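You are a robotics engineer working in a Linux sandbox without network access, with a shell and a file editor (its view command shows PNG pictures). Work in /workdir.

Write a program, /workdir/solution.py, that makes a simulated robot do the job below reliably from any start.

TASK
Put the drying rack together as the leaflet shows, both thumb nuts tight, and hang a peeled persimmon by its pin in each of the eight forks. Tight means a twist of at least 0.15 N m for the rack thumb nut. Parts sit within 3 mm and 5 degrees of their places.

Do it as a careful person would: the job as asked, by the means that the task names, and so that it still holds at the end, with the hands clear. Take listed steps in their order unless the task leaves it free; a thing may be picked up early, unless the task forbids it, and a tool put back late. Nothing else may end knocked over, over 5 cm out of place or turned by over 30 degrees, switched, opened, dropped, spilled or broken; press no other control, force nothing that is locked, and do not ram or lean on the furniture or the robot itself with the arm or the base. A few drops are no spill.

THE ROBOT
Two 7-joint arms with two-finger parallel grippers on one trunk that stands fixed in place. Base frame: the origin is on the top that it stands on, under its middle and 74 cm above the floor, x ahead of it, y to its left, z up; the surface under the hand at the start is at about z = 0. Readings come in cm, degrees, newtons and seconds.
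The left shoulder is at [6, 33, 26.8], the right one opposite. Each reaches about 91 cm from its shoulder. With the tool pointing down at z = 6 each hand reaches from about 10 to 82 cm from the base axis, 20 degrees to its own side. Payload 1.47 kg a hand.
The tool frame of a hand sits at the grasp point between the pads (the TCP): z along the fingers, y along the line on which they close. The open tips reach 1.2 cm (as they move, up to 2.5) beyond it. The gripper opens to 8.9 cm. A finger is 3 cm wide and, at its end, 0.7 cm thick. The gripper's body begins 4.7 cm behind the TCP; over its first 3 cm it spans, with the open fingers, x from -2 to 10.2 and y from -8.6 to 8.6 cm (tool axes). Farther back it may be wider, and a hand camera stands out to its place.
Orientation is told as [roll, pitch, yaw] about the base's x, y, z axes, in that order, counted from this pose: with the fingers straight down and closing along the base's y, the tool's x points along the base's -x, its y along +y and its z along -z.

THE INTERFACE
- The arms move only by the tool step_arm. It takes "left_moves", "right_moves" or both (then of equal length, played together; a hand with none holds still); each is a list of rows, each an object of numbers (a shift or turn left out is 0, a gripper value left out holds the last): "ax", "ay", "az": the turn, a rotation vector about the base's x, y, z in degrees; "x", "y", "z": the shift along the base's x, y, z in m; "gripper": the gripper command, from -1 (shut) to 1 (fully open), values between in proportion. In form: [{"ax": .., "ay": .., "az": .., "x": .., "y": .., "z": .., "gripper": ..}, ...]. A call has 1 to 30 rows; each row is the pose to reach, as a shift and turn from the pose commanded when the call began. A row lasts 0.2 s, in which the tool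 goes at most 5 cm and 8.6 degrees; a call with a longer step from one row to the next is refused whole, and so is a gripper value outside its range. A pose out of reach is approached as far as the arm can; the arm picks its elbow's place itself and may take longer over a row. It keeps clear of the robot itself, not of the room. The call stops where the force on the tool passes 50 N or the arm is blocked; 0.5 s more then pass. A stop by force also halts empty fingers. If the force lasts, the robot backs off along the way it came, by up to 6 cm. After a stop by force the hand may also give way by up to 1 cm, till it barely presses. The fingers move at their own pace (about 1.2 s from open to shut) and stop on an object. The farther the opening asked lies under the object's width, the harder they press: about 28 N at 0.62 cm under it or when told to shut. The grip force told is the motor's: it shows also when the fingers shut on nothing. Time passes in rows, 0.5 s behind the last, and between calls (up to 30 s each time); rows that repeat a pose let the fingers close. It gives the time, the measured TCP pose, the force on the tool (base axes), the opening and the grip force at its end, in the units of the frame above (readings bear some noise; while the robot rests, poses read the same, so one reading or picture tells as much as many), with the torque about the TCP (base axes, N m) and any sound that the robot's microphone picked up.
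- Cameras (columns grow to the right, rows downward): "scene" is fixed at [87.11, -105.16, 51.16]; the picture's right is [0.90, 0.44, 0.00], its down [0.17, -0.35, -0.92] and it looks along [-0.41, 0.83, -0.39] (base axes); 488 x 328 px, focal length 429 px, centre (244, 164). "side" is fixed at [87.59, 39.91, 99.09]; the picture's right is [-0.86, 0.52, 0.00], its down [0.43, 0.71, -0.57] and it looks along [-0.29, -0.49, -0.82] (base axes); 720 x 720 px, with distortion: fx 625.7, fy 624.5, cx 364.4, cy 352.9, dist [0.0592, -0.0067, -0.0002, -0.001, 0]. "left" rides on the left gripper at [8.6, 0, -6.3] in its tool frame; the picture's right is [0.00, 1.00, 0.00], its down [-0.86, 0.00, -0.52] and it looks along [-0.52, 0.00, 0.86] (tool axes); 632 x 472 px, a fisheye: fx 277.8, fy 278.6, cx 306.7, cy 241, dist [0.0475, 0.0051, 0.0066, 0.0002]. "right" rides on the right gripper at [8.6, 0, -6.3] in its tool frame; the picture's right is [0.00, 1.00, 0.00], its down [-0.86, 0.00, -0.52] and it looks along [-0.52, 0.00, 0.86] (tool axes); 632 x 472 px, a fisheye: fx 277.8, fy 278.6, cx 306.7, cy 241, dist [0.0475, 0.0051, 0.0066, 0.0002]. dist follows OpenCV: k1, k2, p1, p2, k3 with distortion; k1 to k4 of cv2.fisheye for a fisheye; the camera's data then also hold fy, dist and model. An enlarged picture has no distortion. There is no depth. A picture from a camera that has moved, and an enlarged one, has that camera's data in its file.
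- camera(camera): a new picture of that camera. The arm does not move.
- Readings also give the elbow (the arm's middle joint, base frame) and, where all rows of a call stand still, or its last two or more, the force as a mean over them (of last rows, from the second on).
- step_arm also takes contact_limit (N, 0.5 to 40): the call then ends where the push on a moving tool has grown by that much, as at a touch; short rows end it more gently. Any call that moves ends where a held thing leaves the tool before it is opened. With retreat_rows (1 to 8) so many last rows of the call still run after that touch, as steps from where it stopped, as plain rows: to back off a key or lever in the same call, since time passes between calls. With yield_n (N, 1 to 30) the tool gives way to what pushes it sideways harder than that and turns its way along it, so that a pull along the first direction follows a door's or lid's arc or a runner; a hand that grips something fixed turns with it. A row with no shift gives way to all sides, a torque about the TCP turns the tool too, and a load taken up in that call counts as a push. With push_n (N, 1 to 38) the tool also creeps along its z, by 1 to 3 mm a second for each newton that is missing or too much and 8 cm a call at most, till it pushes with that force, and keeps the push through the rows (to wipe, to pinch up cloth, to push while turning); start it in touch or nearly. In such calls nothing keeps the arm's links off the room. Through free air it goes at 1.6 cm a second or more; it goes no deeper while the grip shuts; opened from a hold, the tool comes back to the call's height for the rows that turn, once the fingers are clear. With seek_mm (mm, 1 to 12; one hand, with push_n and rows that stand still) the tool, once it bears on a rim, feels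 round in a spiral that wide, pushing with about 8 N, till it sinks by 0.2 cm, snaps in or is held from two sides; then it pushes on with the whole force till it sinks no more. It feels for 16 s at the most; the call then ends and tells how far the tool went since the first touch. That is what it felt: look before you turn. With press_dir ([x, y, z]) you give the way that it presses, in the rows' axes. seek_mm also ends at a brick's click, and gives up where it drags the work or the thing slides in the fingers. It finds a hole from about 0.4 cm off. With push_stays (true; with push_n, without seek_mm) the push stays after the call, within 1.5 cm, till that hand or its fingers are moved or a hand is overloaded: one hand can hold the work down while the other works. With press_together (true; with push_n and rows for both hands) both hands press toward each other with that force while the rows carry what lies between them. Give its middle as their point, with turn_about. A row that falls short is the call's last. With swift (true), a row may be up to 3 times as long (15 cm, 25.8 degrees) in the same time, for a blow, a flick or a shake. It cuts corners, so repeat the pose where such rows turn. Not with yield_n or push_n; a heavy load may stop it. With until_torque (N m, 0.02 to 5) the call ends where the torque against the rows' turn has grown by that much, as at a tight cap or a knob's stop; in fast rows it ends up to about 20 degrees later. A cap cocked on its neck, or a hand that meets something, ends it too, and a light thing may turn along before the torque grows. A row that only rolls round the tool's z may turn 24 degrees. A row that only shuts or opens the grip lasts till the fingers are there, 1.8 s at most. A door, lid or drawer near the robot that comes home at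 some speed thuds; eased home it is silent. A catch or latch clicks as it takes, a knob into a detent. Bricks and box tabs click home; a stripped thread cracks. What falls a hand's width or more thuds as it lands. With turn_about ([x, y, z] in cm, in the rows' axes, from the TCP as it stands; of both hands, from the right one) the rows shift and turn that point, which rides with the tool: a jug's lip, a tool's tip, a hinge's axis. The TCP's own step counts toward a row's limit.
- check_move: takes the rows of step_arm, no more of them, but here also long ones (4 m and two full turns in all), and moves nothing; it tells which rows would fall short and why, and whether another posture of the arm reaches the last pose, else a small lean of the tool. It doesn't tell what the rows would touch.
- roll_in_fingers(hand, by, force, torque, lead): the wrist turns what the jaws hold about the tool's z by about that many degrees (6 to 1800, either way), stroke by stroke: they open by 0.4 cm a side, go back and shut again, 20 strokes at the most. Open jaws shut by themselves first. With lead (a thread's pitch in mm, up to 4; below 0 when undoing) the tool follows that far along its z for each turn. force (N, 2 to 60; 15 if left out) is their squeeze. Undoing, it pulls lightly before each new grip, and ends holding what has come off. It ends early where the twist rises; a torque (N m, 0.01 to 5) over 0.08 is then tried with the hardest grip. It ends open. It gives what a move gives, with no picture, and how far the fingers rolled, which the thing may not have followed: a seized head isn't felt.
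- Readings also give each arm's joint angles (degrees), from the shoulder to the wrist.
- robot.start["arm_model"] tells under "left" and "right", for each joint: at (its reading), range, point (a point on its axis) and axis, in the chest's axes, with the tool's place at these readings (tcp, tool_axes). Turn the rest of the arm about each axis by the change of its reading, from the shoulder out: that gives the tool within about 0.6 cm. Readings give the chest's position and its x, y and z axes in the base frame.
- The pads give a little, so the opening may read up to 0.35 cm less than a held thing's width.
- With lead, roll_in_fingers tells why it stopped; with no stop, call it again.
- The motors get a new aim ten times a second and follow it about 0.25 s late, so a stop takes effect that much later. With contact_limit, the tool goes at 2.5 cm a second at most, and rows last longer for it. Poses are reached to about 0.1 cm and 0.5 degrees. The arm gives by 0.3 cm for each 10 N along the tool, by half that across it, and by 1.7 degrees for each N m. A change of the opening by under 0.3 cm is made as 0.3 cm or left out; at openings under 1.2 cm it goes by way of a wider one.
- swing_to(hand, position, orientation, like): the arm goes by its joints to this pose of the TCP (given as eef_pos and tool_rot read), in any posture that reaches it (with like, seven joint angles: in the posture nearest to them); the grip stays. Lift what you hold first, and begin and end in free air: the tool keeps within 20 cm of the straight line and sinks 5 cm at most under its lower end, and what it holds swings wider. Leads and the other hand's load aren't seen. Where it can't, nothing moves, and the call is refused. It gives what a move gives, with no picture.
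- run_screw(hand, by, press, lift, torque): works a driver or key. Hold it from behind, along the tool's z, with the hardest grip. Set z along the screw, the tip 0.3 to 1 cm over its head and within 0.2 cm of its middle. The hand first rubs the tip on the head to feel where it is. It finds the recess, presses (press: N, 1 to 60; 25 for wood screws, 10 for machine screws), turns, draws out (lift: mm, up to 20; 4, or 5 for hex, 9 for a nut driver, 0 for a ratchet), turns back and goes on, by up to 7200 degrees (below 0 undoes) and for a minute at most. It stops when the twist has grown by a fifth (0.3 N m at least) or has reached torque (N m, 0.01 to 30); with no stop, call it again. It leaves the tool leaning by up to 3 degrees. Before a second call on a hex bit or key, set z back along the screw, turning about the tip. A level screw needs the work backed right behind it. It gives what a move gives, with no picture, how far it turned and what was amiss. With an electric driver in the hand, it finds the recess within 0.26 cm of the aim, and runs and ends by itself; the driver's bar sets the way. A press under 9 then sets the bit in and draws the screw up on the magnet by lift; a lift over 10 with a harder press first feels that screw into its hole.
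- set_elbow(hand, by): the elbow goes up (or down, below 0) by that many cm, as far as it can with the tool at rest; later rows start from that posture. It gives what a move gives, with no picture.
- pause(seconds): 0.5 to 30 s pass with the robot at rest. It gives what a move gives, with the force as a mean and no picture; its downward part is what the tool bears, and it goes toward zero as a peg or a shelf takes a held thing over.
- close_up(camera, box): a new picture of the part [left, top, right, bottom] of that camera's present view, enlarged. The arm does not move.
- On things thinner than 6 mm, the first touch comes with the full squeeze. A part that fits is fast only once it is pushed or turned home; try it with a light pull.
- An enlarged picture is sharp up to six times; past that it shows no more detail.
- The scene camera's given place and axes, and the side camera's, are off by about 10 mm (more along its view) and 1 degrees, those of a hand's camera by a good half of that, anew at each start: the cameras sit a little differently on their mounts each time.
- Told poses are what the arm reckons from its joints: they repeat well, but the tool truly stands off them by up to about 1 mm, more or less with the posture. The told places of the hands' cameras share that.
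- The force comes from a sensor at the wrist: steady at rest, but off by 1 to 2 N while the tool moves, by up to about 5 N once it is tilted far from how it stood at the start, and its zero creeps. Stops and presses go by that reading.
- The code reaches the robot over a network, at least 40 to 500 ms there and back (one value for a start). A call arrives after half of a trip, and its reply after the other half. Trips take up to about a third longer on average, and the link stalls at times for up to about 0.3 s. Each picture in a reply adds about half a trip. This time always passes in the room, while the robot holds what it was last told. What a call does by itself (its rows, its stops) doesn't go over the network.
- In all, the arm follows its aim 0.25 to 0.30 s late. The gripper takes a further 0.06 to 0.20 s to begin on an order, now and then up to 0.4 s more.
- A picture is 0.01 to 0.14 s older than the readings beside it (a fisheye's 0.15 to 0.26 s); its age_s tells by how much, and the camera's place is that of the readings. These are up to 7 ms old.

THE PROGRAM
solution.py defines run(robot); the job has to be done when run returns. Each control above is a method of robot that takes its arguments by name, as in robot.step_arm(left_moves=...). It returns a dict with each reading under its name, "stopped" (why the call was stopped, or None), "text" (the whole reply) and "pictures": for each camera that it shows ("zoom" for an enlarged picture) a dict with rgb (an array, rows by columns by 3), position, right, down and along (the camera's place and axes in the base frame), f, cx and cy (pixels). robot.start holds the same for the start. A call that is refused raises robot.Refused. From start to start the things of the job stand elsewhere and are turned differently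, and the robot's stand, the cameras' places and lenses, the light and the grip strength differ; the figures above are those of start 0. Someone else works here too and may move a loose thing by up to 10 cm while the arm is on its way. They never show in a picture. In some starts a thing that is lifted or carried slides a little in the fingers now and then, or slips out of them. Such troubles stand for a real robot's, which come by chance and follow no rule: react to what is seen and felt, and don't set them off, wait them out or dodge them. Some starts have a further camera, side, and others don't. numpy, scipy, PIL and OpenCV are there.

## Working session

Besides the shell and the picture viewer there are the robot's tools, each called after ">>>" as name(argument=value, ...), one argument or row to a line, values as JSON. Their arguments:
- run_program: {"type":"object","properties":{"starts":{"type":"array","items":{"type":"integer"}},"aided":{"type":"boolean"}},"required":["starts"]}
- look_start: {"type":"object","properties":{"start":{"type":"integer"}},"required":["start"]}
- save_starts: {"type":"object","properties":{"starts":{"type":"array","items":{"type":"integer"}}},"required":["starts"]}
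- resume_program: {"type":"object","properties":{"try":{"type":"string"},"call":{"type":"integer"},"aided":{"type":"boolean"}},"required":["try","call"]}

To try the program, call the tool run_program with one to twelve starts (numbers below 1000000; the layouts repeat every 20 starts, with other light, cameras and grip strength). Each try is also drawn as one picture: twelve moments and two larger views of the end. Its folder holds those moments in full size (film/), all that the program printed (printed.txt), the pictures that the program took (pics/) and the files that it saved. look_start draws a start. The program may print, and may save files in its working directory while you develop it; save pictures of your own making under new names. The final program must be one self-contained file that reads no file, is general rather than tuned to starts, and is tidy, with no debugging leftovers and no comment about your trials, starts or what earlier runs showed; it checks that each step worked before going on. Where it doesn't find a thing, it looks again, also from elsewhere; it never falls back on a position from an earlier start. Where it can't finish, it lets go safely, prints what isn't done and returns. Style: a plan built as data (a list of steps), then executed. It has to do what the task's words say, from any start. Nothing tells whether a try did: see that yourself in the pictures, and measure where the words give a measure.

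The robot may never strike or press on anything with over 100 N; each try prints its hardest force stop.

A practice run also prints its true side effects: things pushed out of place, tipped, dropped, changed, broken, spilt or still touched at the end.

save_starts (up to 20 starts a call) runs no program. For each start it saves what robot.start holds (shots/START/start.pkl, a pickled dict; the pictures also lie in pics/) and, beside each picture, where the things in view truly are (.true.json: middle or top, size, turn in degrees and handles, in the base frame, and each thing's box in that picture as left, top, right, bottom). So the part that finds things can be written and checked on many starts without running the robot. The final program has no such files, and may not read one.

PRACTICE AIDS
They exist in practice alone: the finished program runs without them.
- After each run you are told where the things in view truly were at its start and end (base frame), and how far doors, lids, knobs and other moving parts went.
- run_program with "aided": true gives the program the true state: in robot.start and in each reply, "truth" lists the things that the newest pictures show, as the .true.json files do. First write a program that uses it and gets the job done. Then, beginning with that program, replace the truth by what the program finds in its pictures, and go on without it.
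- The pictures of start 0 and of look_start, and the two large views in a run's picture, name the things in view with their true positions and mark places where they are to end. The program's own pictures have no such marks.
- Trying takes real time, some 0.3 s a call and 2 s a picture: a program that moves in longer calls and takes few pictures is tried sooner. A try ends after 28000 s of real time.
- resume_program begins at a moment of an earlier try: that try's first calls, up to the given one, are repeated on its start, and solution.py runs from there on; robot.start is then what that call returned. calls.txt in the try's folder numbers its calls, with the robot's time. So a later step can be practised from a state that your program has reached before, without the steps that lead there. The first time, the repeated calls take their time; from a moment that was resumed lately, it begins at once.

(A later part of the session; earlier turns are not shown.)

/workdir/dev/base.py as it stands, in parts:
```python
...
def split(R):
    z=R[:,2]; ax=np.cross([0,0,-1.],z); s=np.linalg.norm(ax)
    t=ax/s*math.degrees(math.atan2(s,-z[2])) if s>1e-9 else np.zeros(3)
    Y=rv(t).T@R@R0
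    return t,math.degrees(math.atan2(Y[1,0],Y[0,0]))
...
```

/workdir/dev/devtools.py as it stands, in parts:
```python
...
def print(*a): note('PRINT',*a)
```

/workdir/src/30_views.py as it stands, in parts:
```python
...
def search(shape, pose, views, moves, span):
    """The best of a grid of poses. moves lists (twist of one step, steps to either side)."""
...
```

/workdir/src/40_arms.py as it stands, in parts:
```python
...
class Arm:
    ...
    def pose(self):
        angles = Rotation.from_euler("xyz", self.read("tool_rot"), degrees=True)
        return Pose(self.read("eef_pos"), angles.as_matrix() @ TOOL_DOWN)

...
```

>>> run_program(
  starts=[0,1,2,3,4,5,6,7,9,11,12,14],
  aided=true,
)

```text
start 0: the program ran to its end; ended at 2620 s after 1121 calls; force stops 0; side effects: none; picture: runs/020_start0/film.png
truly, at the start (base frame, cm): drying rack base middle [49.8, -7.7, 2.4], turned 82.0 degrees; rack post middle [41.5, -42.5, 7.1], turned 90.0 degrees; rack post middle [41.5, -33.5, 7.1], turned 90.0 degrees; fork rail middle [58.3, 27.8, 2.3], turned -5.0 degrees; peeled persimmon middle [62.5, -46.2, 3.8], turned 90.0 degrees; peeled persimmon middle [62.5, -38.0, 3.8], turned 127.0 degrees; peeled persimmon middle [62.5, -29.8, 3.8], turned 164.0 degrees; peeled persimmon middle [53.5, -46.2, 3.8], turned -159.0 degrees; peeled persimmon middle [53.5, -38.0, 3.8], turned -122.0 degrees; peeled persimmon middle [53.5, -29.8, 3.8], turned -85.0 degrees; peeled persimmon middle [63.8, 16.4, 3.8], turned -89.0 degrees; peeled persimmon middle [54.9, 15.0, 3.8], turned -10.0 degrees; rack thumb nut middle [47.3, 17.4, 1.5], turned 8.0 degrees; rack thumb nut middle [42.1, 11.0, 1.5], turned -29.0 degrees; drying rack leaflet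 middle [23.7, 2.9, 13.3], turned 89.0 degrees; fork rail tray middle [52.8, 22.0, 0.8], turned 91.0 degrees
truly, at the end (base frame, cm): drying rack base middle [49.7, -7.7, 2.4], turned 82.0 degrees; rack post middle [48.6, -15.6, 8.6], turned 79.0 degrees; rack post middle [50.9, 0.2, 8.6], turned 79.0 degrees; fork rail middle [49.8, -7.8, 13.3], turned -98.0 degrees; peeled persimmon middle [52.6, -20.3, 10.0], turned 108.0 degrees; peeled persimmon middle [53.8, -12.3, 10.0], turned 127.0 degrees; peeled persimmon middle [55.0, -4.4, 10.0], turned 158.0 degrees; peeled persimmon middle [38.0, -26.9, 2.6], turned -128.0 degrees; peeled persimmon middle [53.5, -38.0, 3.8], turned -122.0 degrees; peeled persimmon middle [53.5, -29.8, 3.8], turned -85.0 degrees; peeled persimmon middle [56.0, 3.3, 10.0], turned -71.0 degrees; peeled persimmon middle [47.0, 4.7, 10.1], turned 9.0 degrees; rack thumb nut middle [50.9, 0.2, 15.0], turned -18.0 degrees; rack thumb nut middle [48.6, -15.6, 15.0], turned -110.0 degrees; patchwork cloth middle [32.0, 48.3, 2.4], its own corners [[31.7, 49.5, 0.6], [35.0, 59.9, 0.6], [29.1, 44.7, 3.1], [35.2, 43.0, 1.4]], 15% lying open; flat bamboo basket middle [34.5, 49.5, 1.8], turned 90.0 degrees

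start 1: the program ran to its end; ended at 1041 s after 541 calls; force stops 0; side effects: none; picture: runs/020_start1/film.png
truly, at the start (base frame, cm): drying rack base middle [48.2, -6.8, 2.4], turned 90.0 degrees; rack post middle [43.0, -40.5, 7.1], turned 85.0 degrees; rack post middle [43.7, -31.6, 7.1], turned 85.0 degrees; fork rail middle [52.5, 27.0, 2.3], turned -180.0 degrees; peeled persimmon middle [63.6, -46.0, 3.8], turned 85.0 degrees; peeled persimmon middle [64.3, -37.8, 3.8], turned 122.0 degrees; peeled persimmon middle [67.4, -29.3, 3.8], turned -146.0 degrees; peeled persimmon middle [54.6, -45.2, 3.8], turned -164.0 degrees; peeled persimmon middle [55.3, -37.1, 3.8], turned -127.0 degrees; peeled persimmon middle [56.0, -28.9, 3.8], turned -90.0 degrees; peeled persimmon middle [63.0, 15.0, 3.8], turned -48.0 degrees; peeled persimmon middle [54.5, 15.0, 3.8], turned -11.0 degrees; rack thumb nut middle [48.5, 15.0, 1.5], turned 86.0 degrees; rack thumb nut middle [38.4, 14.0, 1.5], turned 63.0 degrees; fork rail tray middle [52.5, 22.0, 0.8], turned 90.0 degrees; persimmon tray middle [54.3, -37.0, 1.3], turned 85.0 degrees
truly, at the end (base frame, cm): drying rack base middle [48.2, -6.8, 2.4], turned 90.0 degrees; rack post middle [48.3, -14.8, 8.6], turned 88.0 degrees; rack post middle [48.2, 1.2, 8.6], turned 87.0 degrees; fork rail middle [48.2, -6.9, 13.3], turned 91.0 degrees; peeled persimmon middle [53.0, -18.8, 10.0], turned 94.0 degrees; peeled persimmon middle [52.9, -10.8, 10.0], turned 131.0 degrees; peeled persimmon middle [52.7, -2.8, 10.0], turned -145.0 degrees; peeled persimmon middle [43.9, -18.9, 10.0], turned -155.0 degrees; peeled persimmon middle [43.7, -10.8, 10.0], turned -128.0 degrees; peeled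 persimmon middle [43.6, -2.8, 10.0], turned -82.0 degrees; peeled persimmon middle [52.7, 5.1, 10.0], turned -44.0 degrees; peeled persimmon middle [43.6, 5.1, 10.0], turned 16.0 degrees; rack thumb nut middle [48.2, 1.2, 15.0], turned -51.0 degrees; rack thumb nut middle [48.3, -14.8, 15.0], turned -8.0 degrees; patchwork cloth middle [32.0, 48.3, 2.4], its own corners [[31.7, 49.5, 0.6], [35.0, 59.9, 0.6], [29.1, 44.7, 3.1], [35.2, 43.0, 1.4]], 15% lying open; flat bamboo basket middle [34.5, 49.5, 1.8], turned 90.0 degrees

start 2: the program ran to its end; ended at 2107 s after 1037 calls; force stops 0; side effects: none; picture: runs/020_start2/film.png
truly, at the start (base frame, cm): drying rack base middle [51.8, -4.5, 2.4], turned 176.0 degrees; rack post middle [41.5, -42.5, 7.1], turned 90.0 degrees; rack post middle [41.5, -33.5, 7.1], turned 90.0 degrees; fork rail middle [52.0, 27.4, 2.3], turned -179.0 degrees; peeled persimmon middle [62.5, -46.2, 3.8], turned 90.0 degrees; peeled persimmon middle [62.5, -38.0, 3.8], turned 127.0 degrees; peeled persimmon middle [66.8, -21.9, 3.3], turned 14.0 degrees; peeled persimmon middle [53.5, -46.2, 3.8], turned -159.0 degrees; peeled persimmon middle [53.5, -38.0, 3.8], turned -122.0 degrees; peeled persimmon middle [53.5, -29.8, 3.8], turned -85.0 degrees; peeled persimmon middle [62.7, 15.5, 3.8], turned -47.0 degrees; peeled persimmon middle [54.2, 15.4, 3.8], turned -10.0 degrees; rack thumb nut middle [47.7, 14.1, 1.5], turned -91.0 degrees; rack thumb nut middle [39.6, 12.3, 1.5], turned -151.0 degrees; fork rail tray middle [52.1, 22.4, 0.8], turned 91.0 degrees; drying rack leaflet middle [24.2, -6.5, 13.3], turned 92.0 degrees
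truly, at the end (base frame, cm): drying rack base middle [51.6, -4.7, 2.4], turned 175.0 degrees; rack post middle [59.6, -5.3, 8.6], turned 84.0 degrees; rack post middle [43.7, -4.0, 8.6], turned 83.0 degrees; fork rail middle [51.7, -4.7, 13.3], turned 176.0 degrees; peeled persimmon middle [47.3, -8.9, 10.0], turned -160.0 degrees; peeled persimmon middle [56.0, -0.6, 10.0], turned 36.0 degrees; peeled persimmon middle [63.3, -10.2, 10.0], turned 76.0 degrees; peeled persimmon middle [47.2, -48.5, 3.0], turned -37.0 degrees; peeled persimmon middle [55.3, -9.6, 10.0], turned -29.0 degrees; peeled persimmon middle [48.1, 0.1, 10.0], turned -158.0 degrees; peeled persimmon middle [64.0, -1.1, 10.0], turned -113.0 degrees; peeled persimmon middle [41.8, 14.1, 2.6], turned -82.0 degrees; rack thumb nut middle [59.6, -5.3, 15.0], turned -105.0 degrees; rack thumb nut middle [43.7, -4.0, 15.0], turned 119.0 degrees; patchwork cloth middle [32.0, 48.3, 2.4], its own corners [[31.7, 49.5, 0.6], [35.0, 59.9, 0.6], [29.1, 44.7, 3.1], [35.2, 43.0, 1.4]], 15% lying open; flat bamboo basket middle [34.5, 49.5, 1.8], turned 90.0 degrees

start 3: the program ran to its end; ended at 1188 s after 617 calls; force stops 0; side effects: none; picture: runs/020_start3/film.png
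truly, at the start (base frame, cm): drying rack base middle [51.4, -7.2, 2.4], turned 164.0 degrees; rack post middle [43.2, -37.9, 7.1], turned 86.0 degrees; rack post middle [43.8, -28.9, 7.1], turned 86.0 degrees; fork rail middle [52.5, 27.0, 2.3], turned -180.0 degrees; peeled persimmon middle [63.9, -43.0, 3.8], turned 86.0 degrees; peeled persimmon middle [64.4, -34.8, 3.8], turned 123.0 degrees; peeled persimmon middle [65.0, -26.7, 3.8], turned 160.0 degrees; peeled persimmon middle [54.9, -42.4, 3.8], turned -163.0 degrees; peeled persimmon middle [51.3, -33.9, 3.8], turned 99.0 degrees; peeled persimmon middle [56.0, -26.0, 3.8], turned -89.0 degrees; peeled persimmon middle [63.0, 15.0, 3.8], turned -48.0 degrees; peeled persimmon middle [54.5, 15.0, 3.8], turned -11.0 degrees; rack thumb nut middle [45.2, 13.4, 1.5], turned 178.0 degrees; rack thumb nut middle [34.1, 21.1, 1.0], turned -79.0 degrees; drying rack leaflet middle [23.6, -8.8, 13.3], turned 93.0 degrees; persimmon tray middle [54.5, -34.2, 1.3], turned 86.0 degrees
truly, at the end (base frame, cm): drying rack base middle [51.2, -7.3, 2.4], turned 163.0 degrees; rack post middle [58.9, -9.6, 8.6], turned 72.0 degrees; rack post middle [43.6, -5.0, 8.6], turned 160.0 degrees; fork rail middle [51.2, -7.4, 13.3], turned 163.0 degrees; peeled persimmon middle [61.4, -15.0, 10.0], turned 161.0 degrees; peeled persimmon middle [56.4, -4.1, 10.0], turned -170.0 degrees; peeled persimmon middle [64.0, -6.5, 10.0], turned 50.0 degrees; peeled persimmon middle [38.3, -8.1, 10.0], turned -87.0 degrees; peeled persimmon middle [45.9, -10.4, 10.0], turned 174.0 degrees; peeled persimmon middle [53.7, -12.7, 10.0], turned -14.0 degrees; peeled persimmon middle [48.5, -1.8, 10.0], turned -175.0 degrees; peeled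 persimmon middle [41.1, 0.4, 10.0], turned -86.0 degrees; rack thumb nut middle [58.9, -9.6, 15.0], turned 114.0 degrees; rack thumb nut middle [43.6, -5.0, 15.0], turned -73.0 degrees; patchwork cloth middle [32.0, 48.3, 2.4], its own corners [[31.7, 49.5, 0.6], [35.0, 59.9, 0.6], [29.1, 44.7, 3.1], [35.2, 43.0, 1.4]], 15% lying open; flat bamboo basket middle [34.5, 49.5, 1.8], turned 90.0 degrees

start 4: the program ran to its end; ended at 1046 s after 550 calls; force stops 0; side effects: none; picture: runs/020_start4/film.png
truly, at the start (base frame, cm): drying rack base middle [52.8, -4.4, 2.4], turned -15.0 degrees; rack post middle [43.4, -42.9, 7.1], turned 89.0 degrees; rack post middle [43.5, -33.9, 7.1], turned 89.0 degrees; fork rail middle [52.5, 27.0, 2.3], turned -180.0 degrees; peeled persimmon middle [64.3, -46.9, 3.8], turned 89.0 degrees; peeled persimmon middle [64.5, -38.7, 3.8], turned 126.0 degrees; peeled persimmon middle [67.4, -21.4, 3.3], turned -104.0 degrees; peeled persimmon middle [55.3, -46.8, 3.8], turned -160.0 degrees; peeled persimmon middle [55.5, -38.6, 3.8], turned -123.0 degrees; peeled persimmon middle [55.6, -30.4, 3.8], turned -86.0 degrees; peeled persimmon middle [63.0, 15.0, 3.8], turned -48.0 degrees; peeled persimmon middle [54.9, 13.3, 3.8], turned 90.0 degrees; rack thumb nut middle [48.4, 11.7, 1.5], turned 43.0 degrees; rack thumb nut middle [43.0, 11.9, 1.5], turned -178.0 degrees; fork rail tray middle [52.5, 22.0, 0.8], turned 90.0 degrees; drying rack leaflet middle [23.9, -2.9, 13.3], turned 90.0 degrees
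truly, at the end (base frame, cm): drying rack base middle [52.8, -4.4, 2.4], turned -15.0 degrees; rack post middle [60.6, -6.5, 8.6], turned 73.0 degrees; rack post middle [45.1, -2.4, 8.6], turned 163.0 degrees; fork rail middle [52.9, -4.5, 13.3], turned 165.0 degrees; peeled persimmon middle [55.6, -9.9, 10.0], turned 175.0 degrees; peeled persimmon middle [63.4, -11.9, 10.0], turned -155.0 degrees; peeled persimmon middle [57.9, -1.1, 10.0], turned -52.0 degrees; peeled persimmon middle [40.2, -5.8, 10.0], turned -76.0 degrees; peeled persimmon middle [48.0, -7.9, 10.0], turned -49.0 degrees; peeled persimmon middle [42.4, 2.9, 10.0], turned -1.0 degrees; peeled persimmon middle [65.8, -3.1, 10.0], turned -150.0 degrees; peeled persimmon middle [50.2, 0.9, 10.0], turned 17.0 degrees; rack thumb nut middle [60.6, -6.5, 15.0], turned 23.0 degrees; rack thumb nut middle [45.1, -2.4, 15.0], turned 114.0 degrees; patchwork cloth middle [32.0, 48.3, 2.4], its own corners [[31.7, 49.5, 0.6], [35.0, 59.9, 0.6], [29.1, 44.7, 3.1], [35.2, 43.0, 1.4]], 15% lying open; flat bamboo basket middle [34.5, 49.5, 1.8], turned 90.0 degrees

start 5: the program ran to its end; ended at 1014 s after 547 calls; force stops 0; side effects: none; picture: runs/020_start5/film.png
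truly, at the start (base frame, cm): drying rack base middle [49.1, -7.5, 2.4], turned 87.0 degrees; rack post middle [43.3, -42.8, 7.1], turned 92.0 degrees; rack post middle [42.9, -33.8, 7.1], turned 92.0 degrees; fork rail middle [52.5, 27.0, 2.3], turned -180.0 degrees; peeled persimmon middle [64.4, -45.6, 3.8], turned 92.0 degrees; peeled persimmon middle [64.0, -37.4, 3.8], turned 129.0 degrees; peeled persimmon middle [63.7, -29.3, 3.8], turned 166.0 degrees; peeled persimmon middle [55.4, -46.0, 3.8], turned -157.0 degrees; peeled persimmon middle [55.0, -37.8, 3.8], turned -120.0 degrees; peeled persimmon middle [54.7, -29.6, 3.8], turned -83.0 degrees; peeled persimmon middle [63.0, 15.0, 3.8], turned -48.0 degrees; peeled persimmon middle [54.5, 15.0, 3.8], turned -11.0 degrees; rack thumb nut middle [44.6, 13.9, 1.5], turned 89.0 degrees; rack thumb nut middle [39.8, 12.2, 1.5], turned -149.0 degrees; fork rail tray middle [52.5, 22.0, 0.8], turned 90.0 degrees; drying rack leaflet middle [24.8, -6.8, 13.3], turned 90.0 degrees
truly, at the end (base frame, cm): drying rack base middle [49.1, -7.4, 2.4], turned 87.0 degrees; rack post middle [48.7, -15.5, 8.6], turned 85.0 degrees; rack post middle [49.4, 0.6, 8.6], turned 85.0 degrees; fork rail middle [49.0, -7.4, 13.3], turned 87.0 degrees; peeled persimmon middle [53.1, -19.5, 10.0], turned 102.0 degrees; peeled persimmon middle [53.5, -11.5, 10.0], turned 132.0 degrees; peeled persimmon middle [53.8, -3.5, 10.0], turned 162.0 degrees; peeled persimmon middle [44.0, -19.1, 10.0], turned -138.0 degrees; peeled persimmon middle [44.3, -11.2, 10.0], turned -117.0 degrees; peeled persimmon middle [44.7, -3.1, 10.0], turned -79.0 degrees; peeled persimmon middle [54.2, 4.3, 10.0], turned -19.0 degrees; peeled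 persimmon middle [45.1, 4.8, 10.0], turned 12.0 degrees; rack thumb nut middle [49.4, 0.6, 15.0], turned 38.0 degrees; rack thumb nut middle [48.7, -15.5, 15.0], turned 125.0 degrees; patchwork cloth middle [32.1, 48.3, 2.4], its own corners [[31.8, 49.5, 0.6], [35.0, 59.9, 0.6], [29.1, 44.6, 3.1], [35.2, 43.0, 1.4]], 15% lying open; flat bamboo basket middle [34.5, 49.5, 1.8], turned 90.0 degrees

start 6: the program ran to its end; ended at 1213 s after 629 calls; force stops 0; side effects: none; picture: runs/020_start6/film.png
truly, at the start (base frame, cm): drying rack base middle [55.7, -8.6, 2.4], turned 89.0 degrees; rack post middle [40.9, -42.6, 7.1], turned 90.0 degrees; rack post middle [40.9, -33.6, 7.1], turned 90.0 degrees; fork rail middle [51.9, 25.7, 2.3], turned 179.0 degrees; peeled persimmon middle [61.9, -46.5, 3.8], turned 90.0 degrees; peeled persimmon middle [61.9, -38.3, 3.8], turned 127.0 degrees; peeled persimmon middle [62.0, -30.1, 3.8], turned 164.0 degrees; peeled persimmon middle [52.9, -46.4, 3.8], turned -159.0 degrees; peeled persimmon middle [52.9, -38.2, 3.8], turned -122.0 degrees; peeled persimmon middle [53.0, -30.0, 3.8], turned -85.0 degrees; peeled persimmon middle [62.2, 13.5, 3.8], turned -49.0 degrees; peeled persimmon middle [53.7, 13.7, 3.8], turned -12.0 degrees; rack thumb nut middle [46.2, 13.8, 1.5], turned 89.0 degrees; rack thumb nut middle [42.7, 10.1, 1.5], turned -153.0 degrees; drying rack leaflet middle [23.8, -13.1, 13.3], turned 90.0 degrees; fork rail tray middle [51.8, 20.7, 0.8], turned 89.0 degrees
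truly, at the end (base frame, cm): drying rack base middle [55.7, -8.6, 2.4], turned 89.0 degrees; rack post middle [55.5, -16.6, 8.6], turned 86.0 degrees; rack post middle [55.8, -0.6, 8.6], turned 86.0 degrees; fork rail middle [55.7, -8.6, 13.3], turned 89.0 degrees; peeled persimmon middle [60.1, -20.8, 10.0], turned 115.0 degrees; peeled persimmon middle [60.2, -12.7, 10.0], turned 131.0 degrees; peeled persimmon middle [60.4, -4.8, 10.0], turned -161.0 degrees; peeled persimmon middle [50.9, -20.6, 10.0], turned -158.0 degrees; peeled persimmon middle [51.1, -12.5, 10.0], turned -115.0 degrees; peeled persimmon middle [51.3, -4.5, 10.0], turned -87.0 degrees; peeled persimmon middle [60.5, 3.2, 10.0], turned -20.0 degrees; peeled persimmon middle [51.1, 3.5, 10.0], turned 21.0 degrees; rack thumb nut middle [55.8, -0.6, 15.0], turned 80.0 degrees; rack thumb nut middle [55.5, -16.6, 15.0], turned 127.0 degrees; patchwork cloth middle [32.0, 48.3, 2.4], its own corners [[31.7, 49.5, 0.6], [35.0, 59.9, 0.6], [29.1, 44.7, 3.1], [35.2, 43.0, 1.4]], 15% lying open; flat bamboo basket middle [34.5, 49.5, 1.8], turned 90.0 degrees

start 7: the program ran to its end; ended at 1129 s after 549 calls; force stops 0; side effects: none; picture: runs/020_start7/film.png
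truly, at the start (base frame, cm): drying rack base middle [51.0, -5.5, 2.4], turned -174.0 degrees; rack post middle [42.0, -43.2, 7.1], turned 93.0 degrees; rack post middle [41.5, -34.2, 7.1], turned 93.0 degrees; fork rail middle [54.4, 28.2, 2.3], turned 1.0 degrees; peeled persimmon middle [63.2, -45.8, 3.8], turned 93.0 degrees; peeled persimmon middle [62.7, -37.6, 3.8], turned 130.0 degrees; peeled persimmon middle [62.3, -29.4, 3.8], turned 167.0 degrees; peeled persimmon middle [54.2, -46.3, 3.8], turned -156.0 degrees; peeled persimmon middle [53.8, -38.1, 3.8], turned -119.0 degrees; peeled persimmon middle [53.3, -29.9, 3.8], turned -82.0 degrees; peeled persimmon middle [61.2, 15.0, 3.8], turned 85.0 degrees; peeled persimmon middle [52.8, 10.3, 3.8], turned -19.0 degrees; rack thumb nut middle [47.5, 16.7, 1.5], turned 20.0 degrees; rack thumb nut middle [40.1, 9.2, 1.5], turned -154.0 degrees; drying rack leaflet middle [23.5, -1.6, 13.3], turned 93.0 degrees; fork rail tray middle [51.8, 20.5, 0.8], turned 89.0 degrees
truly, at the end (base frame, cm): drying rack base middle [51.0, -5.5, 2.4], turned -174.0 degrees; rack post middle [58.9, -4.7, 8.6], turned 93.0 degrees; rack post middle [43.0, -6.3, 8.6], turned 94.0 degrees; fork rail middle [51.1, -5.5, 13.3], turned 7.0 degrees; peeled persimmon middle [46.6, -1.5, 10.0], turned 20.0 degrees; peeled persimmon middle [55.7, -9.6, 10.0], turned -129.0 degrees; peeled persimmon middle [63.5, -8.6, 10.0], turned -100.0 degrees; peeled persimmon middle [39.8, -11.4, 10.0], turned -40.0 degrees; peeled persimmon middle [38.6, -2.3, 10.0], turned 161.0 degrees; peeled persimmon middle [47.7, -10.4, 10.0], turned 17.0 degrees; peeled persimmon middle [62.5, 0.4, 10.0], turned 32.0 degrees; peeled persimmon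 middle [54.5, -0.5, 10.0], turned -160.0 degrees; rack thumb nut middle [58.9, -4.7, 15.0], turned -89.0 degrees; rack thumb nut middle [43.0, -6.3, 15.0], turned -138.0 degrees; patchwork cloth middle [32.0, 48.3, 2.4], its own corners [[31.7, 49.5, 0.6], [35.0, 59.9, 0.6], [29.1, 44.7, 3.1], [35.2, 43.0, 1.4]], 15% lying open; flat bamboo basket middle [34.5, 49.5, 1.8], turned 90.0 degrees

start 9: the program ran to its end; ended at 3602 s after 1784 calls; force stops 0; side effects: none; picture: runs/020_start9/film.png
truly, at the start (base frame, cm): drying rack base middle [57.2, -7.6, 2.4], turned -41.0 degrees; rack post middle [42.8, -42.3, 7.1], turned 89.0 degrees; rack post middle [43.0, -33.3, 7.1], turned 89.0 degrees; fork rail middle [52.5, 27.0, 2.3], turned -180.0 degrees; peeled persimmon middle [63.7, -46.5, 3.8], turned 89.0 degrees; peeled persimmon middle [63.9, -38.3, 3.8], turned 126.0 degrees; peeled persimmon middle [64.1, -30.1, 3.8], turned 163.0 degrees; peeled persimmon middle [48.2, -46.2, 3.8], turned 85.0 degrees; peeled persimmon middle [50.4, -38.4, 3.8], turned -10.0 degrees; peeled persimmon middle [55.1, -29.9, 3.8], turned -86.0 degrees; peeled persimmon middle [63.0, 15.0, 3.8], turned -48.0 degrees; peeled persimmon middle [54.5, 15.0, 3.8], turned -11.0 degrees; rack thumb nut middle [46.5, 13.7, 1.5], turned 20.0 degrees; rack thumb nut middle [38.1, 7.0, 1.0], turned -25.0 degrees; drying rack leaflet middle [23.6, -7.9, 13.3], turned 87.0 degrees; persimmon tray middle [53.9, -38.0, 1.3], turned 89.0 degrees
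truly, at the end (base frame, cm): drying rack base middle [57.2, -7.6, 2.4], turned -41.0 degrees; rack post middle [63.2, -12.9, 8.6], turned 137.0 degrees; rack post middle [51.1, -2.4, 8.6], turned 137.0 degrees; fork rail middle [57.1, -7.8, 13.3], turned 139.0 degrees; peeled persimmon middle [51.2, -8.6, 10.0], turned 147.0 degrees; peeled persimmon middle [45.2, -3.4, 10.0], turned -174.0 degrees; peeled persimmon middle [51.2, 3.6, 10.1], turned -130.0 degrees; peeled persimmon middle [57.3, -13.8, 10.0], turned -173.0 degrees; peeled persimmon middle [44.1, 16.2, 3.8], turned -27.0 degrees; peeled persimmon middle [63.3, -19.0, 10.0], turned 36.0 degrees; peeled persimmon middle [57.1, -1.8, 10.1], turned -175.0 degrees; peeled persimmon middle [63.2, -7.0, 10.1], turned -18.0 degrees; rack thumb nut middle [63.2, -12.9, 15.0], turned -50.0 degrees; rack thumb nut middle [51.1, -2.5, 15.0], turned -94.0 degrees; patchwork cloth middle [32.0, 48.3, 2.4], its own corners [[31.7, 49.5, 0.6], [35.0, 59.9, 0.6], [29.1, 44.7, 3.1], [35.2, 43.0, 1.4]], 15% lying open; flat bamboo basket middle [34.5, 49.5, 1.8], turned 90.0 degrees

start 11: the program ran to its end; ended at 802 s after 332 calls; force stops 0; side effects: none; picture: runs/020_start11/film.png
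truly, at the start (base frame, cm): drying rack base middle [49.6, -9.1, 2.4], turned 90.0 degrees; rack post middle [43.4, -43.1, 7.1], turned 91.0 degrees; rack post middle [43.3, -34.1, 7.1], turned 91.0 degrees; fork rail middle [52.4, 25.9, 2.3], turned -179.0 degrees; peeled persimmon middle [64.5, -46.4, 3.8], turned 91.0 degrees; peeled persimmon middle [64.4, -38.2, 3.8], turned 128.0 degrees; peeled persimmon middle [64.2, -30.0, 3.8], turned 165.0 degrees; peeled persimmon middle [55.5, -46.6, 3.8], turned -158.0 degrees; peeled persimmon middle [55.4, -38.4, 3.8], turned -121.0 degrees; peeled persimmon middle [55.2, -30.2, 3.8], turned -84.0 degrees; peeled persimmon middle [63.1, 14.1, 3.8], turned -47.0 degrees; peeled persimmon middle [54.6, 14.0, 3.8], turned -10.0 degrees; rack thumb nut middle [46.6, 9.5, 1.5], turned -20.0 degrees; rack thumb nut middle [42.4, 17.0, 1.5], turned 85.0 degrees; drying rack leaflet middle [24.9, 1.7, 13.3], turned 91.0 degrees; fork rail tray middle [52.5, 20.9, 0.8], turned 91.0 degrees
truly, at the end (base frame, cm): drying rack base middle [49.6, -9.1, 2.4], turned 90.0 degrees; rack post middle [49.6, -17.1, 8.6], turned 90.0 degrees; rack post middle [59.5, -0.3, 2.3], turned 89.0 degrees; fork rail middle [52.4, 25.9, 2.3], turned -179.0 degrees; peeled persimmon middle [64.5, -46.4, 3.8], turned 91.0 degrees; peeled persimmon middle [64.4, -38.2, 3.8], turned 128.0 degrees; peeled persimmon middle [64.2, -30.0, 3.8], turned 165.0 degrees; peeled persimmon middle [55.5, -46.6, 3.8], turned -158.0 degrees; peeled persimmon middle [55.4, -38.4, 3.8], turned -121.0 degrees; peeled persimmon middle [55.2, -30.2, 3.8], turned -84.0 degrees; peeled persimmon middle [63.1, 14.1, 3.8], turned -47.0 degrees; peeled persimmon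 middle [54.6, 14.0, 3.8], turned -10.0 degrees; rack thumb nut middle [46.6, 9.5, 1.5], turned -20.0 degrees; rack thumb nut middle [42.4, 17.0, 1.5], turned 85.0 degrees; patchwork cloth middle [32.0, 48.3, 2.4], its own corners [[31.7, 49.5, 0.6], [35.0, 59.9, 0.6], [29.1, 44.7, 3.1], [35.2, 43.0, 1.4]], 15% lying open; flat bamboo basket middle [34.5, 49.5, 1.8], turned 90.0 degrees

start 12: the program ran to its end; ended at 1217 s after 588 calls; force stops 0; side effects: none; picture: runs/020_start12/film.png
truly, at the start (base frame, cm): drying rack base middle [52.0, -10.7, 2.4], turned 156.0 degrees; rack post middle [40.7, -42.9, 7.1], turned 91.0 degrees; rack post middle [40.6, -33.9, 7.1], turned 91.0 degrees; fork rail middle [52.5, 27.0, 2.3], turned -180.0 degrees; peeled persimmon middle [61.7, -46.4, 3.8], turned 91.0 degrees; peeled persimmon middle [63.9, -38.8, 3.8], turned 126.0 degrees; peeled persimmon middle [61.6, -30.0, 3.8], turned 165.0 degrees; peeled persimmon middle [46.4, -46.4, 3.8], turned 84.0 degrees; peeled persimmon middle [52.7, -38.3, 3.8], turned -121.0 degrees; peeled persimmon middle [52.6, -30.1, 3.8], turned -84.0 degrees; peeled persimmon middle [63.0, 15.0, 3.8], turned -48.0 degrees; peeled persimmon middle [54.5, 15.0, 3.8], turned -11.0 degrees; rack thumb nut middle [47.0, 12.2, 1.5], turned 159.0 degrees; rack thumb nut middle [36.4, 7.1, 1.0], turned -6.0 degrees; drying rack leaflet middle [24.0, -8.0, 13.3], turned 90.0 degrees; fork rail tray middle [52.5, 22.0, 0.8], turned 90.0 degrees
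truly, at the end (base frame, cm): drying rack base middle [51.7, -10.8, 2.4], turned 155.0 degrees; rack post middle [58.9, -14.1, 8.6], turned 63.0 degrees; rack post middle [44.4, -7.4, 8.6], turned 152.0 degrees; fork rail middle [51.8, -10.9, 13.3], turned 155.0 degrees; peeled persimmon middle [60.7, -20.1, 10.0], turned 163.0 degrees; peeled persimmon middle [64.5, -11.9, 10.0], turned 21.0 degrees; peeled persimmon middle [57.3, -8.4, 10.0], turned -128.0 degrees; peeled persimmon middle [39.0, -9.9, 10.0], turned 180.0 degrees; peeled persimmon middle [46.2, -13.2, 10.0], turned -45.0 degrees; peeled persimmon middle [53.6, -16.7, 10.0], turned -11.0 degrees; peeled persimmon middle [50.1, -5.0, 10.0], turned -130.0 degrees; peeled persimmon middle [42.8, -1.6, 10.0], turned -99.0 degrees; rack thumb nut middle [58.9, -14.1, 15.0], turned 101.0 degrees; rack thumb nut middle [44.4, -7.4, 15.0], turned 57.0 degrees; patchwork cloth middle [32.0, 48.3, 2.4], its own corners [[31.7, 49.5, 0.6], [35.0, 59.9, 0.6], [29.1, 44.7, 3.1], [35.2, 43.0, 1.4]], 15% lying open; flat bamboo basket middle [34.5, 49.5, 1.8], turned 90.0 degrees

start 14: the program ran to its end; ended at 1195 s after 547 calls; force stops 0; side effects: none; picture: runs/020_start14/film.png
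truly, at the start (base frame, cm): drying rack base middle [54.6, -7.2, 2.4], turned 89.0 degrees; rack post middle [43.6, -43.9, 7.1], turned 93.0 degrees; rack post middle [43.1, -34.9, 7.1], turned 93.0 degrees; fork rail middle [52.5, 27.0, 2.3], turned -180.0 degrees; peeled persimmon middle [64.7, -46.4, 3.8], turned 93.0 degrees; peeled persimmon middle [64.3, -38.3, 3.8], turned 130.0 degrees; peeled persimmon middle [63.9, -30.1, 3.8], turned 167.0 degrees; peeled persimmon middle [55.8, -46.9, 3.8], turned -156.0 degrees; peeled persimmon middle [55.3, -38.7, 3.8], turned -119.0 degrees; peeled persimmon middle [54.9, -30.6, 3.8], turned -82.0 degrees; peeled persimmon middle [63.0, 15.0, 3.8], turned -48.0 degrees; peeled persimmon middle [54.5, 15.0, 3.8], turned -11.0 degrees; rack thumb nut middle [47.0, 15.0, 1.5], turned 90.0 degrees; rack thumb nut middle [32.1, 18.9, 1.0], turned -104.0 degrees; drying rack leaflet middle [23.9, -8.4, 13.3], turned 91.0 degrees; fork rail tray middle [52.5, 22.0, 0.8], turned 90.0 degrees
truly, at the end (base frame, cm): drying rack base middle [54.5, -7.2, 2.4], turned 88.0 degrees; rack post middle [54.3, -15.2, 8.6], turned 86.0 degrees; rack post middle [54.8, 0.8, 8.6], turned 85.0 degrees; fork rail middle [54.4, -7.2, 13.3], turned 89.0 degrees; peeled persimmon middle [59.2, -3.3, 10.0], turned 103.0 degrees; peeled persimmon middle [59.0, -11.3, 10.0], turned 131.0 degrees; peeled persimmon middle [58.7, -19.3, 10.0], turned 169.0 degrees; peeled persimmon middle [49.6, -19.2, 10.0], turned -150.0 degrees; peeled persimmon middle [49.7, -11.1, 10.0], turned -122.0 degrees; peeled persimmon middle [50.0, -3.1, 10.0], turned -86.0 degrees; peeled persimmon middle [59.4, 4.7, 10.0], turned -17.0 degrees; peeled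 persimmon middle [50.3, 4.9, 10.0], turned 13.0 degrees; rack thumb nut middle [54.8, 0.8, 15.0], turned 78.0 degrees; rack thumb nut middle [54.3, -15.2, 15.0], turned 169.0 degrees; patchwork cloth middle [32.0, 48.3, 2.4], its own corners [[31.7, 49.5, 0.6], [35.0, 59.9, 0.6], [29.1, 44.7, 3.1], [35.2, 43.0, 1.4]], 15% lying open; flat bamboo basket middle [34.5, 49.5, 1.8], turned 90.0 degrees
```

```bash
cd /workdir; cat > dev/sum.sh <<'E'
#!/bin/bash
for d in $(ls -d /workdir/runs/$1_start* | sort -t t -k3 -n); do echo "== $(basename $d) $(grep -c CONFIRMED $d/log.txt) conf; $(tail -1 $d/log.txt)"; grep -E "PRINT|heard|Error" $d/log.txt | sed -E 's/PRINT //; s/stopped in row [0-9]+ \((left|right) hand\): //; s/; the commanded pose.*//; s/a persimmon at //; s/ +\[step_arm\]//' | awk '{n=$1; $1=""; if($0==p){c++}else{if(p!="")print f,p,(c>1?"x"c:""); p=$0;c=1;f=n}} END{print f,p,(c>1?"x"c:"")}' | grep -v "The rack is built" | cut -c1-130 | head -${2:-12}; done
E
chmod +x dev/sum.sh; dev/sum.sh 020 10
```

```text
== 020_start0 17 conf; 1121 real 1289 cpu 183
108  a rail at the posts: the left hand was stopped: the held thing left the tool 
371  fork 1: the persimmon has moved 
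486  fork 5: the right hand was stopped: the held thing left the tool 
505  fork 5: there is no way to take the persimmon as it lies x7
624  fork 6: there is no way to take the persimmon as it lies x8
759  fork 7: there is no way to take the persimmon as it lies x8
933  a last look at fork 5: there is no way to take the persimmon as it lies x4
996  a last look at fork 6: there is no way to take the persimmon as it lies x4
1057  a last look at fork 7: there is no way to take the persimmon as it lies x4
1121  Not done: the persimmon at fork 5, fork 6, fork 7. 
== 020_start1 23 conf; 541 real 552 cpu 29
== 020_start2 19 conf; 1037 real 1077 cpu 134
391  fork 3: the persimmon isn't where it was seen 
416  fork 3: the right hand was stopped: the held thing left the tool 
470  heard: thud | the held thing left the tool 
470  fork 4: the left hand was stopped: the held thing left the tool 
488  fork 4: there is no way to take the persimmon as it lies x7
670  heard: thud | the held thing left the tool 
670  fork 7: the right hand was stopped: the held thing left the tool 
691  fork 7: the persimmon isn't where it was seen 
735  fork 8: there is no way to take the persimmon as it lies x8
891  a last look at fork 4: there is no way to take the persimmon as it lies x4
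== 020_start3 23 conf; 617 real 630 cpu 41
395  fork 3: the pin doesn't slide into the fork x2
456  fork 4: the persimmon has moved 
== 020_start4 23 conf; 550 real 549 cpu 29
== 020_start5 23 conf; 547 real 543 cpu 29
== 020_start6 23 conf; 629 real 647 cpu 49
241  a tight thumb nut on the second stud: the right hand was stopped: the held thing left the tool 
399  fork 2: the right hand was stopped: the held thing left the tool x2
== 020_start7 23 conf; 549 real 578 cpu 30
== 020_start9 21 conf; 1784 real 1707 cpu 144
236  a tight thumb nut on the second stud: the fingers met something at the thumb nut 
461  fork 1: the persimmon doesn't come to lie well x3
749  fork 1: the persimmon isn't where it was seen 
854  fork 1: the persimmon doesn't come to lie well x4
1422  a last look at fork 1: the persimmon doesn't come to lie well x4
1784  Not done: the persimmon at fork 1. 
== 020_start11 1 conf; 332 real 448 cpu 95
153  a post at the first socket: the post doesn't go in 
179  a post at the second socket: the right hand was stopped: the held thing left the tool 
200  a post at the second socket: the post isn't where it was seen x2
249  a post at the second socket: the post has moved 
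272  a post at the second socket: there is no way to take the post as it lies x2
311  a post at the second socket: the post isn't where it was seen 
330  a post at the second socket: there is no way to take the post as it lies 
332  Not done: the post at the second socket. 
332  Not done: the rail at the posts. 
332  Not done: the thumb nut at the first stud, the second stud. 
== 020_start12 23 conf; 588 real 643 cpu 43
231  a tight thumb nut on the second stud: there is no way to take the thumb nut as it lies 
== 020_start14 23 conf; 547 real 603 cpu 30
```

```bash
cd /workdir; for s in 0 2 6 11; do echo "== $s"; grep -E "SLIP|took|MOVED|in hand" runs/020_start$s/log.txt | awk '/took/{t=$0; next} /in hand/{h=$0; next} /SLIP/{print substr(t,1,60); print; c=2; next} /MOVED/{if(c>0){print; c=0}}' | cut -c1-120; done; echo; echo slides; grep -h "in hand" runs/020_*/log.txt runs/019_*/log.txt | python3 -c "
import sys,re
for l in sys.stdin:
    v=[float(x) for x in re.search(r'\[(.*?)\]',l).group(1).split()]
    if max(map(abs,v[:3]))>0.2 or max(map(abs,v[3:]))>2.0 and 'pers' not in l or max(map(abs,v[3:5]))>5: print(l.strip())
"; echo; grep -h "in hand pers" runs/020_*/log.txt | wc -l
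```

```text
== 0
107 took rail open 4.4 l [58.24, 27.87, 6.32] [-0.2, 0.3, 17
108 SLIP [[58.22, 27.86, 15.01], [43.0, -46.04, 34.99]]
150 MOVED fork rail [49.9 -7.7 13.3] yaw -98.0 tilt 0 4.3
485 took persimmon open 3.6 r [53.55, -46.14, 10.92] [0.0, -
486 SLIP [[42.93, 45.98, 35.0], [39.15, -31.78, 16.95]]
490 MOVED peeled persimmon [ 38.  -26.9   2.6] yaw -128.0 tilt 118 15.8
== 2
415 took persimmon open 3.6 r [53.42, -29.84, 10.93] [0.0, 0
416 SLIP [[43.01, 45.96, 34.98], [53.48, -29.83, 21.97]]
457 MOVED peeled persimmon [48.1  0.1 10. ] yaw -158.0 tilt 0 6.0
469 took persimmon open 3.6 l [49.88, 20.54, 10.9] [0.0, -0.
470 SLIP [[47.82, 17.44, 22.87], [43.0, -46.04, 35.04]]
474 MOVED peeled persimmon [41.8 14.1  2.6] yaw -82.0 tilt 116 10.5
669 took persimmon open 3.6 r [53.51, -46.26, 10.91] [0.3, 0
670 SLIP [[43.01, 46.03, 35.04], [52.58, -41.8, 22.99]]
674 MOVED peeled persimmon [ 47.2 -48.5   3. ] yaw -37.0 tilt 90 6.8
== 6
240 took thumb nut open 4.6 r [46.16, 13.86, 5.71] [-0.1, 0.
241 SLIP [[43.04, 46.01, 35.0], [46.12, 13.78, 16.39]]
284 MOVED rack thumb nut [55.8 -0.7 15.6] yaw 112.0 tilt 0 2.0
398 took persimmon open 3.6 r [61.97, -38.25, 10.92] [0.2, 0
399 SLIP [[42.94, 46.01, 35.03], [62.41, -37.45, 18.41]]
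403 MOVED peeled persimmon [ 61.8 -37.5   3.8] yaw 132.0 tilt 0 0.8
425 took persimmon open 3.6 r [61.88, -37.5, 10.95] [0.0, 0.
426 SLIP [[42.9, 46.06, 35.01], [63.86, -35.07, 17.0]]
465 MOVED peeled persimmon [ 60.3 -12.7  10. ] yaw 131.0 tilt 0 5.6
== 11
178 took post open 4.0 r [43.4, -34.08, 13.21] [-0.1, 0.0, -
179 SLIP [[42.98, 46.04, 35.03], [49.88, -1.14, 17.89]]
184 MOVED rack post [59.5 -0.3  2.3] yaw 89.0 tilt 108 20.5

slides
167 in hand thumb nut change [ 0.01 -0.04 -0.77 -0.05  0.6  -0.01] o 2.6 g 28.1
58 in hand post change [-0.08 -0.01  0.38 -0.4   3.32  0.08] o 2.01 g 27.4
157 in hand post change [ 0.02  0.01  1.29  0.11 -6.83  0.09] o 2.01 g 28.1
108 in hand rail change [-0.01  0.02  0.38 -0.16  0.18 -0.84] o 2.4 g 28.0
59 in hand post change [ 0.07 -0.05  1.16  0.09  0.04 -0.05] o 2.0 g 28.0
149 in hand rail change [-0.01  0.02  0.4  -0.02 -0.03  0.05] o 2.4 g 28.3

143
```

```bash
cd /workdir; sed -n '/took post/,/^153/p' runs/020_start11/log.txt | grep -v "(touch)" | head -24 | cut -c1-150; echo ...; sed -n '/^153/,/^200/p' runs/020_start11/log.txt | grep -v "(touch)" | cut -c1-150; echo; grep -B8 "doesn't slide" runs/020_start3/log.txt | grep -v PRINT | cut -c1-170 | head -20
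```

```text
56 took post open 4.0 r [43.55, -43.12, 13.34] [-0.3, -0.4, -178.3] F [-0.2, -0.2, -0.2] T [0.04, -0.03, 0.0] o 2.01 g 27.7 q [-22, -7, 7, 142, 2, 46,
58 MOVED rack post [ 49.5 -17.1  11.5] yaw 90.0 tilt 2 18.6
58 in hand post change [-0.08 -0.01  0.38 -0.4   3.32  0.08] o 2.01 g 27.4
59 locate base [49.67 -9.13 -0.  ] y89.7 t0.1 sup 0.56 moved [-0.02 -0.02 -0.  ]
61 touch 1.31 z 6.10 in base [-8.69 -0.01] F [-0.4  0.1  0.7]
63 touch -0.10 z 6.00 in base [-8.02  0.07] F [-0.3 -0.1  0.6]
64 pressed False 2.68 [-8.    0.02  5.99]
66 touch -0.08 z 6.02 in base [-7.99  0.32] F [ 0.1 -0.2  0.9]
68 touch -0.11 z 5.99 in base [-7.88  0.04] F [ 0.  -0.1  0.7]
69 pressed False 2.68 [-7.86 -0.    5.99]
71 touch -0.10 z 6.00 in base [-8.1  0.2] F [-0.3  0.   0.5]
73 touch -0.13 z 5.97 in base [-7.96 -0.16] F [-0.3  0.   0.7]
74 pressed False 2.64 [-7.96 -0.19  5.95]
76 touch -0.07 z 6.03 in base [-7.86  0.33] F [-0.3  0.1  0.4]
78 touch -0.10 z 6.00 in base [-8.1   0.14] F [-0.1  0.   0.8]
79 pressed False 2.67 [-8.1   0.1   5.98]
81 touch -0.08 z 6.02 in base [-7.87  0.16] F [ 0.  -0.2  0.6]
83 touch -0.12 z 5.98 in base [-8.1  -0.22] F [-0.2  0.3  0.6]
84 pressed False 2.66 [-8.09 -0.25  5.97]
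86 touch -0.07 z 6.03 in base [-8.1   0.35] F [ 0.  -0.2  0.3]
88 touch -0.02 z 6.08 in base [-7.65  0.05] F [-0.1  0.   0.6]
90 touch -0.11 z 5.99 in base [-8.09  0.04] F [-0.1  0.   0.4]
91 pressed False 2.67 [-8.08 -0.02  5.98]
93 touch -0.12 z 5.98 in base [-8.1  -0.01] F [-0.3  0.1  0.4]
...
153 pressed False 2.62 [-8.08 -0.15  5.93]
153 TROUBLE the post doesn't go in
153 PRINT a post at the first socket: the post doesn't go in
155 MOVED rack post [ 49.4 -17.3  14.9] yaw 90.0 tilt 8 3.4
157 in hand post change [ 0.02  0.01  1.29  0.11 -6.83  0.09] o 2.01 g 28.1
158 locate base [49.68 -9.11 -0.01] y89.6 t0.1 sup 0.58 moved [ 0.01  0.01 -0.01]
160 touch -0.02 z 4.75 in base [-8.63 -0.1 ] F [ 0.  -0.3  0.8]
162 touch -0.22 z 4.53 in base [-7.96 -0.  ] F [-0.6 -0.4 -0.4]
163 pressed True -0.01 [-7.95 -0.02  1.96]
163 leave r [49.49, -17.12, 14.39] [-0.4, 3.1, 179.8] F [-1.5, -0.4, 2.7] T [0.04, 0.09, -0.02] o 2.01 g 27.8 q [-7, 3, 28, 129, -3, 45, 23]
163    held at [ 0.05 -0.02 -0.04]
168 MOVED rack post [ 49.6 -17.1   8.6] yaw 90.0 tilt 0 2.9
168 locate post [ 49.67 -17.06   1.98] y90.8 t0.2 sup 0.52 moved [0.04 0.06 0.  ]
168 CONFIRMED the first socket [ 0.06 -0.04  0.  ] t0.2 time 345.7
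171 locate post [ 43.41 -34.05   0.6 ] y91.0 t0.2 sup 0.61 moved [ 0.01 -0.07  0.19]
174 settled post [ 43.4  -34.08   0.52] y91.7 t0.1 sup [0.61, 0.65]
178 took post open 4.0 r [43.4, -34.08, 13.21] [-0.1, 0.0, -178.3] F [0.0, -0.4, -0.6] T [0.06, 0.01, 0.0] o 2.01 g 27.9 q [-14, -10, 13, 145, 3, 45, 
179    [step_arm] stopped in row 22 (right hand): the held thing left the tool; the commanded pose is now the measured one
179 SLIP [[42.98, 46.04, 35.03], [49.88, -1.14, 17.89]]
179 TROUBLE the right hand was stopped: stopped in row 22 (right hand): the held thing left the tool; the commanded pose is now the measured one
179 PRINT a post at the second socket: the right hand was stopped: stopped in row 22 (right hand): the held thing left the tool; the commanded pose is
184 MOVED rack post [59.5 -0.3  2.3] yaw 89.0 tilt 108 20.5
195 loose rail [52.5 26.   2.3] t0 m0.57 | pers [ 64.3 -29.9   2.7] t0 m0.61 | pers [ 55.5 -38.3   2.7] t0 m0.58 | pers [ 55.3 -30.1   2.7] t0 m0.58 |
200 locate post [52.83 -1.28  1.16] y110.5 t92.2 sup 0.35 moved [ 0.14 -0.49  0.1 ]

377 locate fruit [56.26 -3.88  6.79] y70.8 t0.3 sup 0.72 moved [0.03 0.14 0.  ]
377 CONFIRMED fork 2 [ 0.28 -0.04 -0.  ] t0.2 time 716.3
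382 locate fruit [63.05 15.    0.54] y-7.6 t0.1 sup 0.73 moved [ 0.01 -0.03  0.02]
385 settled persimmon [63.04 15.01  0.5 ] y-6.7 t0.0 sup [0.73, 0.77]
389 took persimmon open 3.6 l [62.94, 15.01, 10.59] [0.2, 0.3, 173.4] F [-0.4, -0.3, -0.3] T [0.05, -0.05, 0.0] o 1.47 g 4.5 q [25, 32, -9, 95, 6, 54, 7]
391 in hand persimmon change [-0.05 -0.01  0.03  0.43 -0.25  0.03] o 1.47 g 4.6
392 locate rail [51.25 -7.29 12.51] y-16.7 t0.5 sup 0.67 moved [ 0.15 -0.05 -0.01]
394    [step_arm] stopped in row 8 (left hand): the force on the tool (touch)
395 TROUBLE the pin doesn't slide into the fork
399 in hand persimmon change [-0.02 -0.04  0.05  0.19  0.18  0.03] o 1.47 g 4.4
400 locate rail [51.25 -7.32 12.51] y-16.6 t0.4 sup 0.67 moved [ 0.01 -0.03  0.  ]
402    [step_arm] stopped in row 8 (left hand): the force on the tool (touch)
403 TROUBLE the pin doesn't slide into the fork
```

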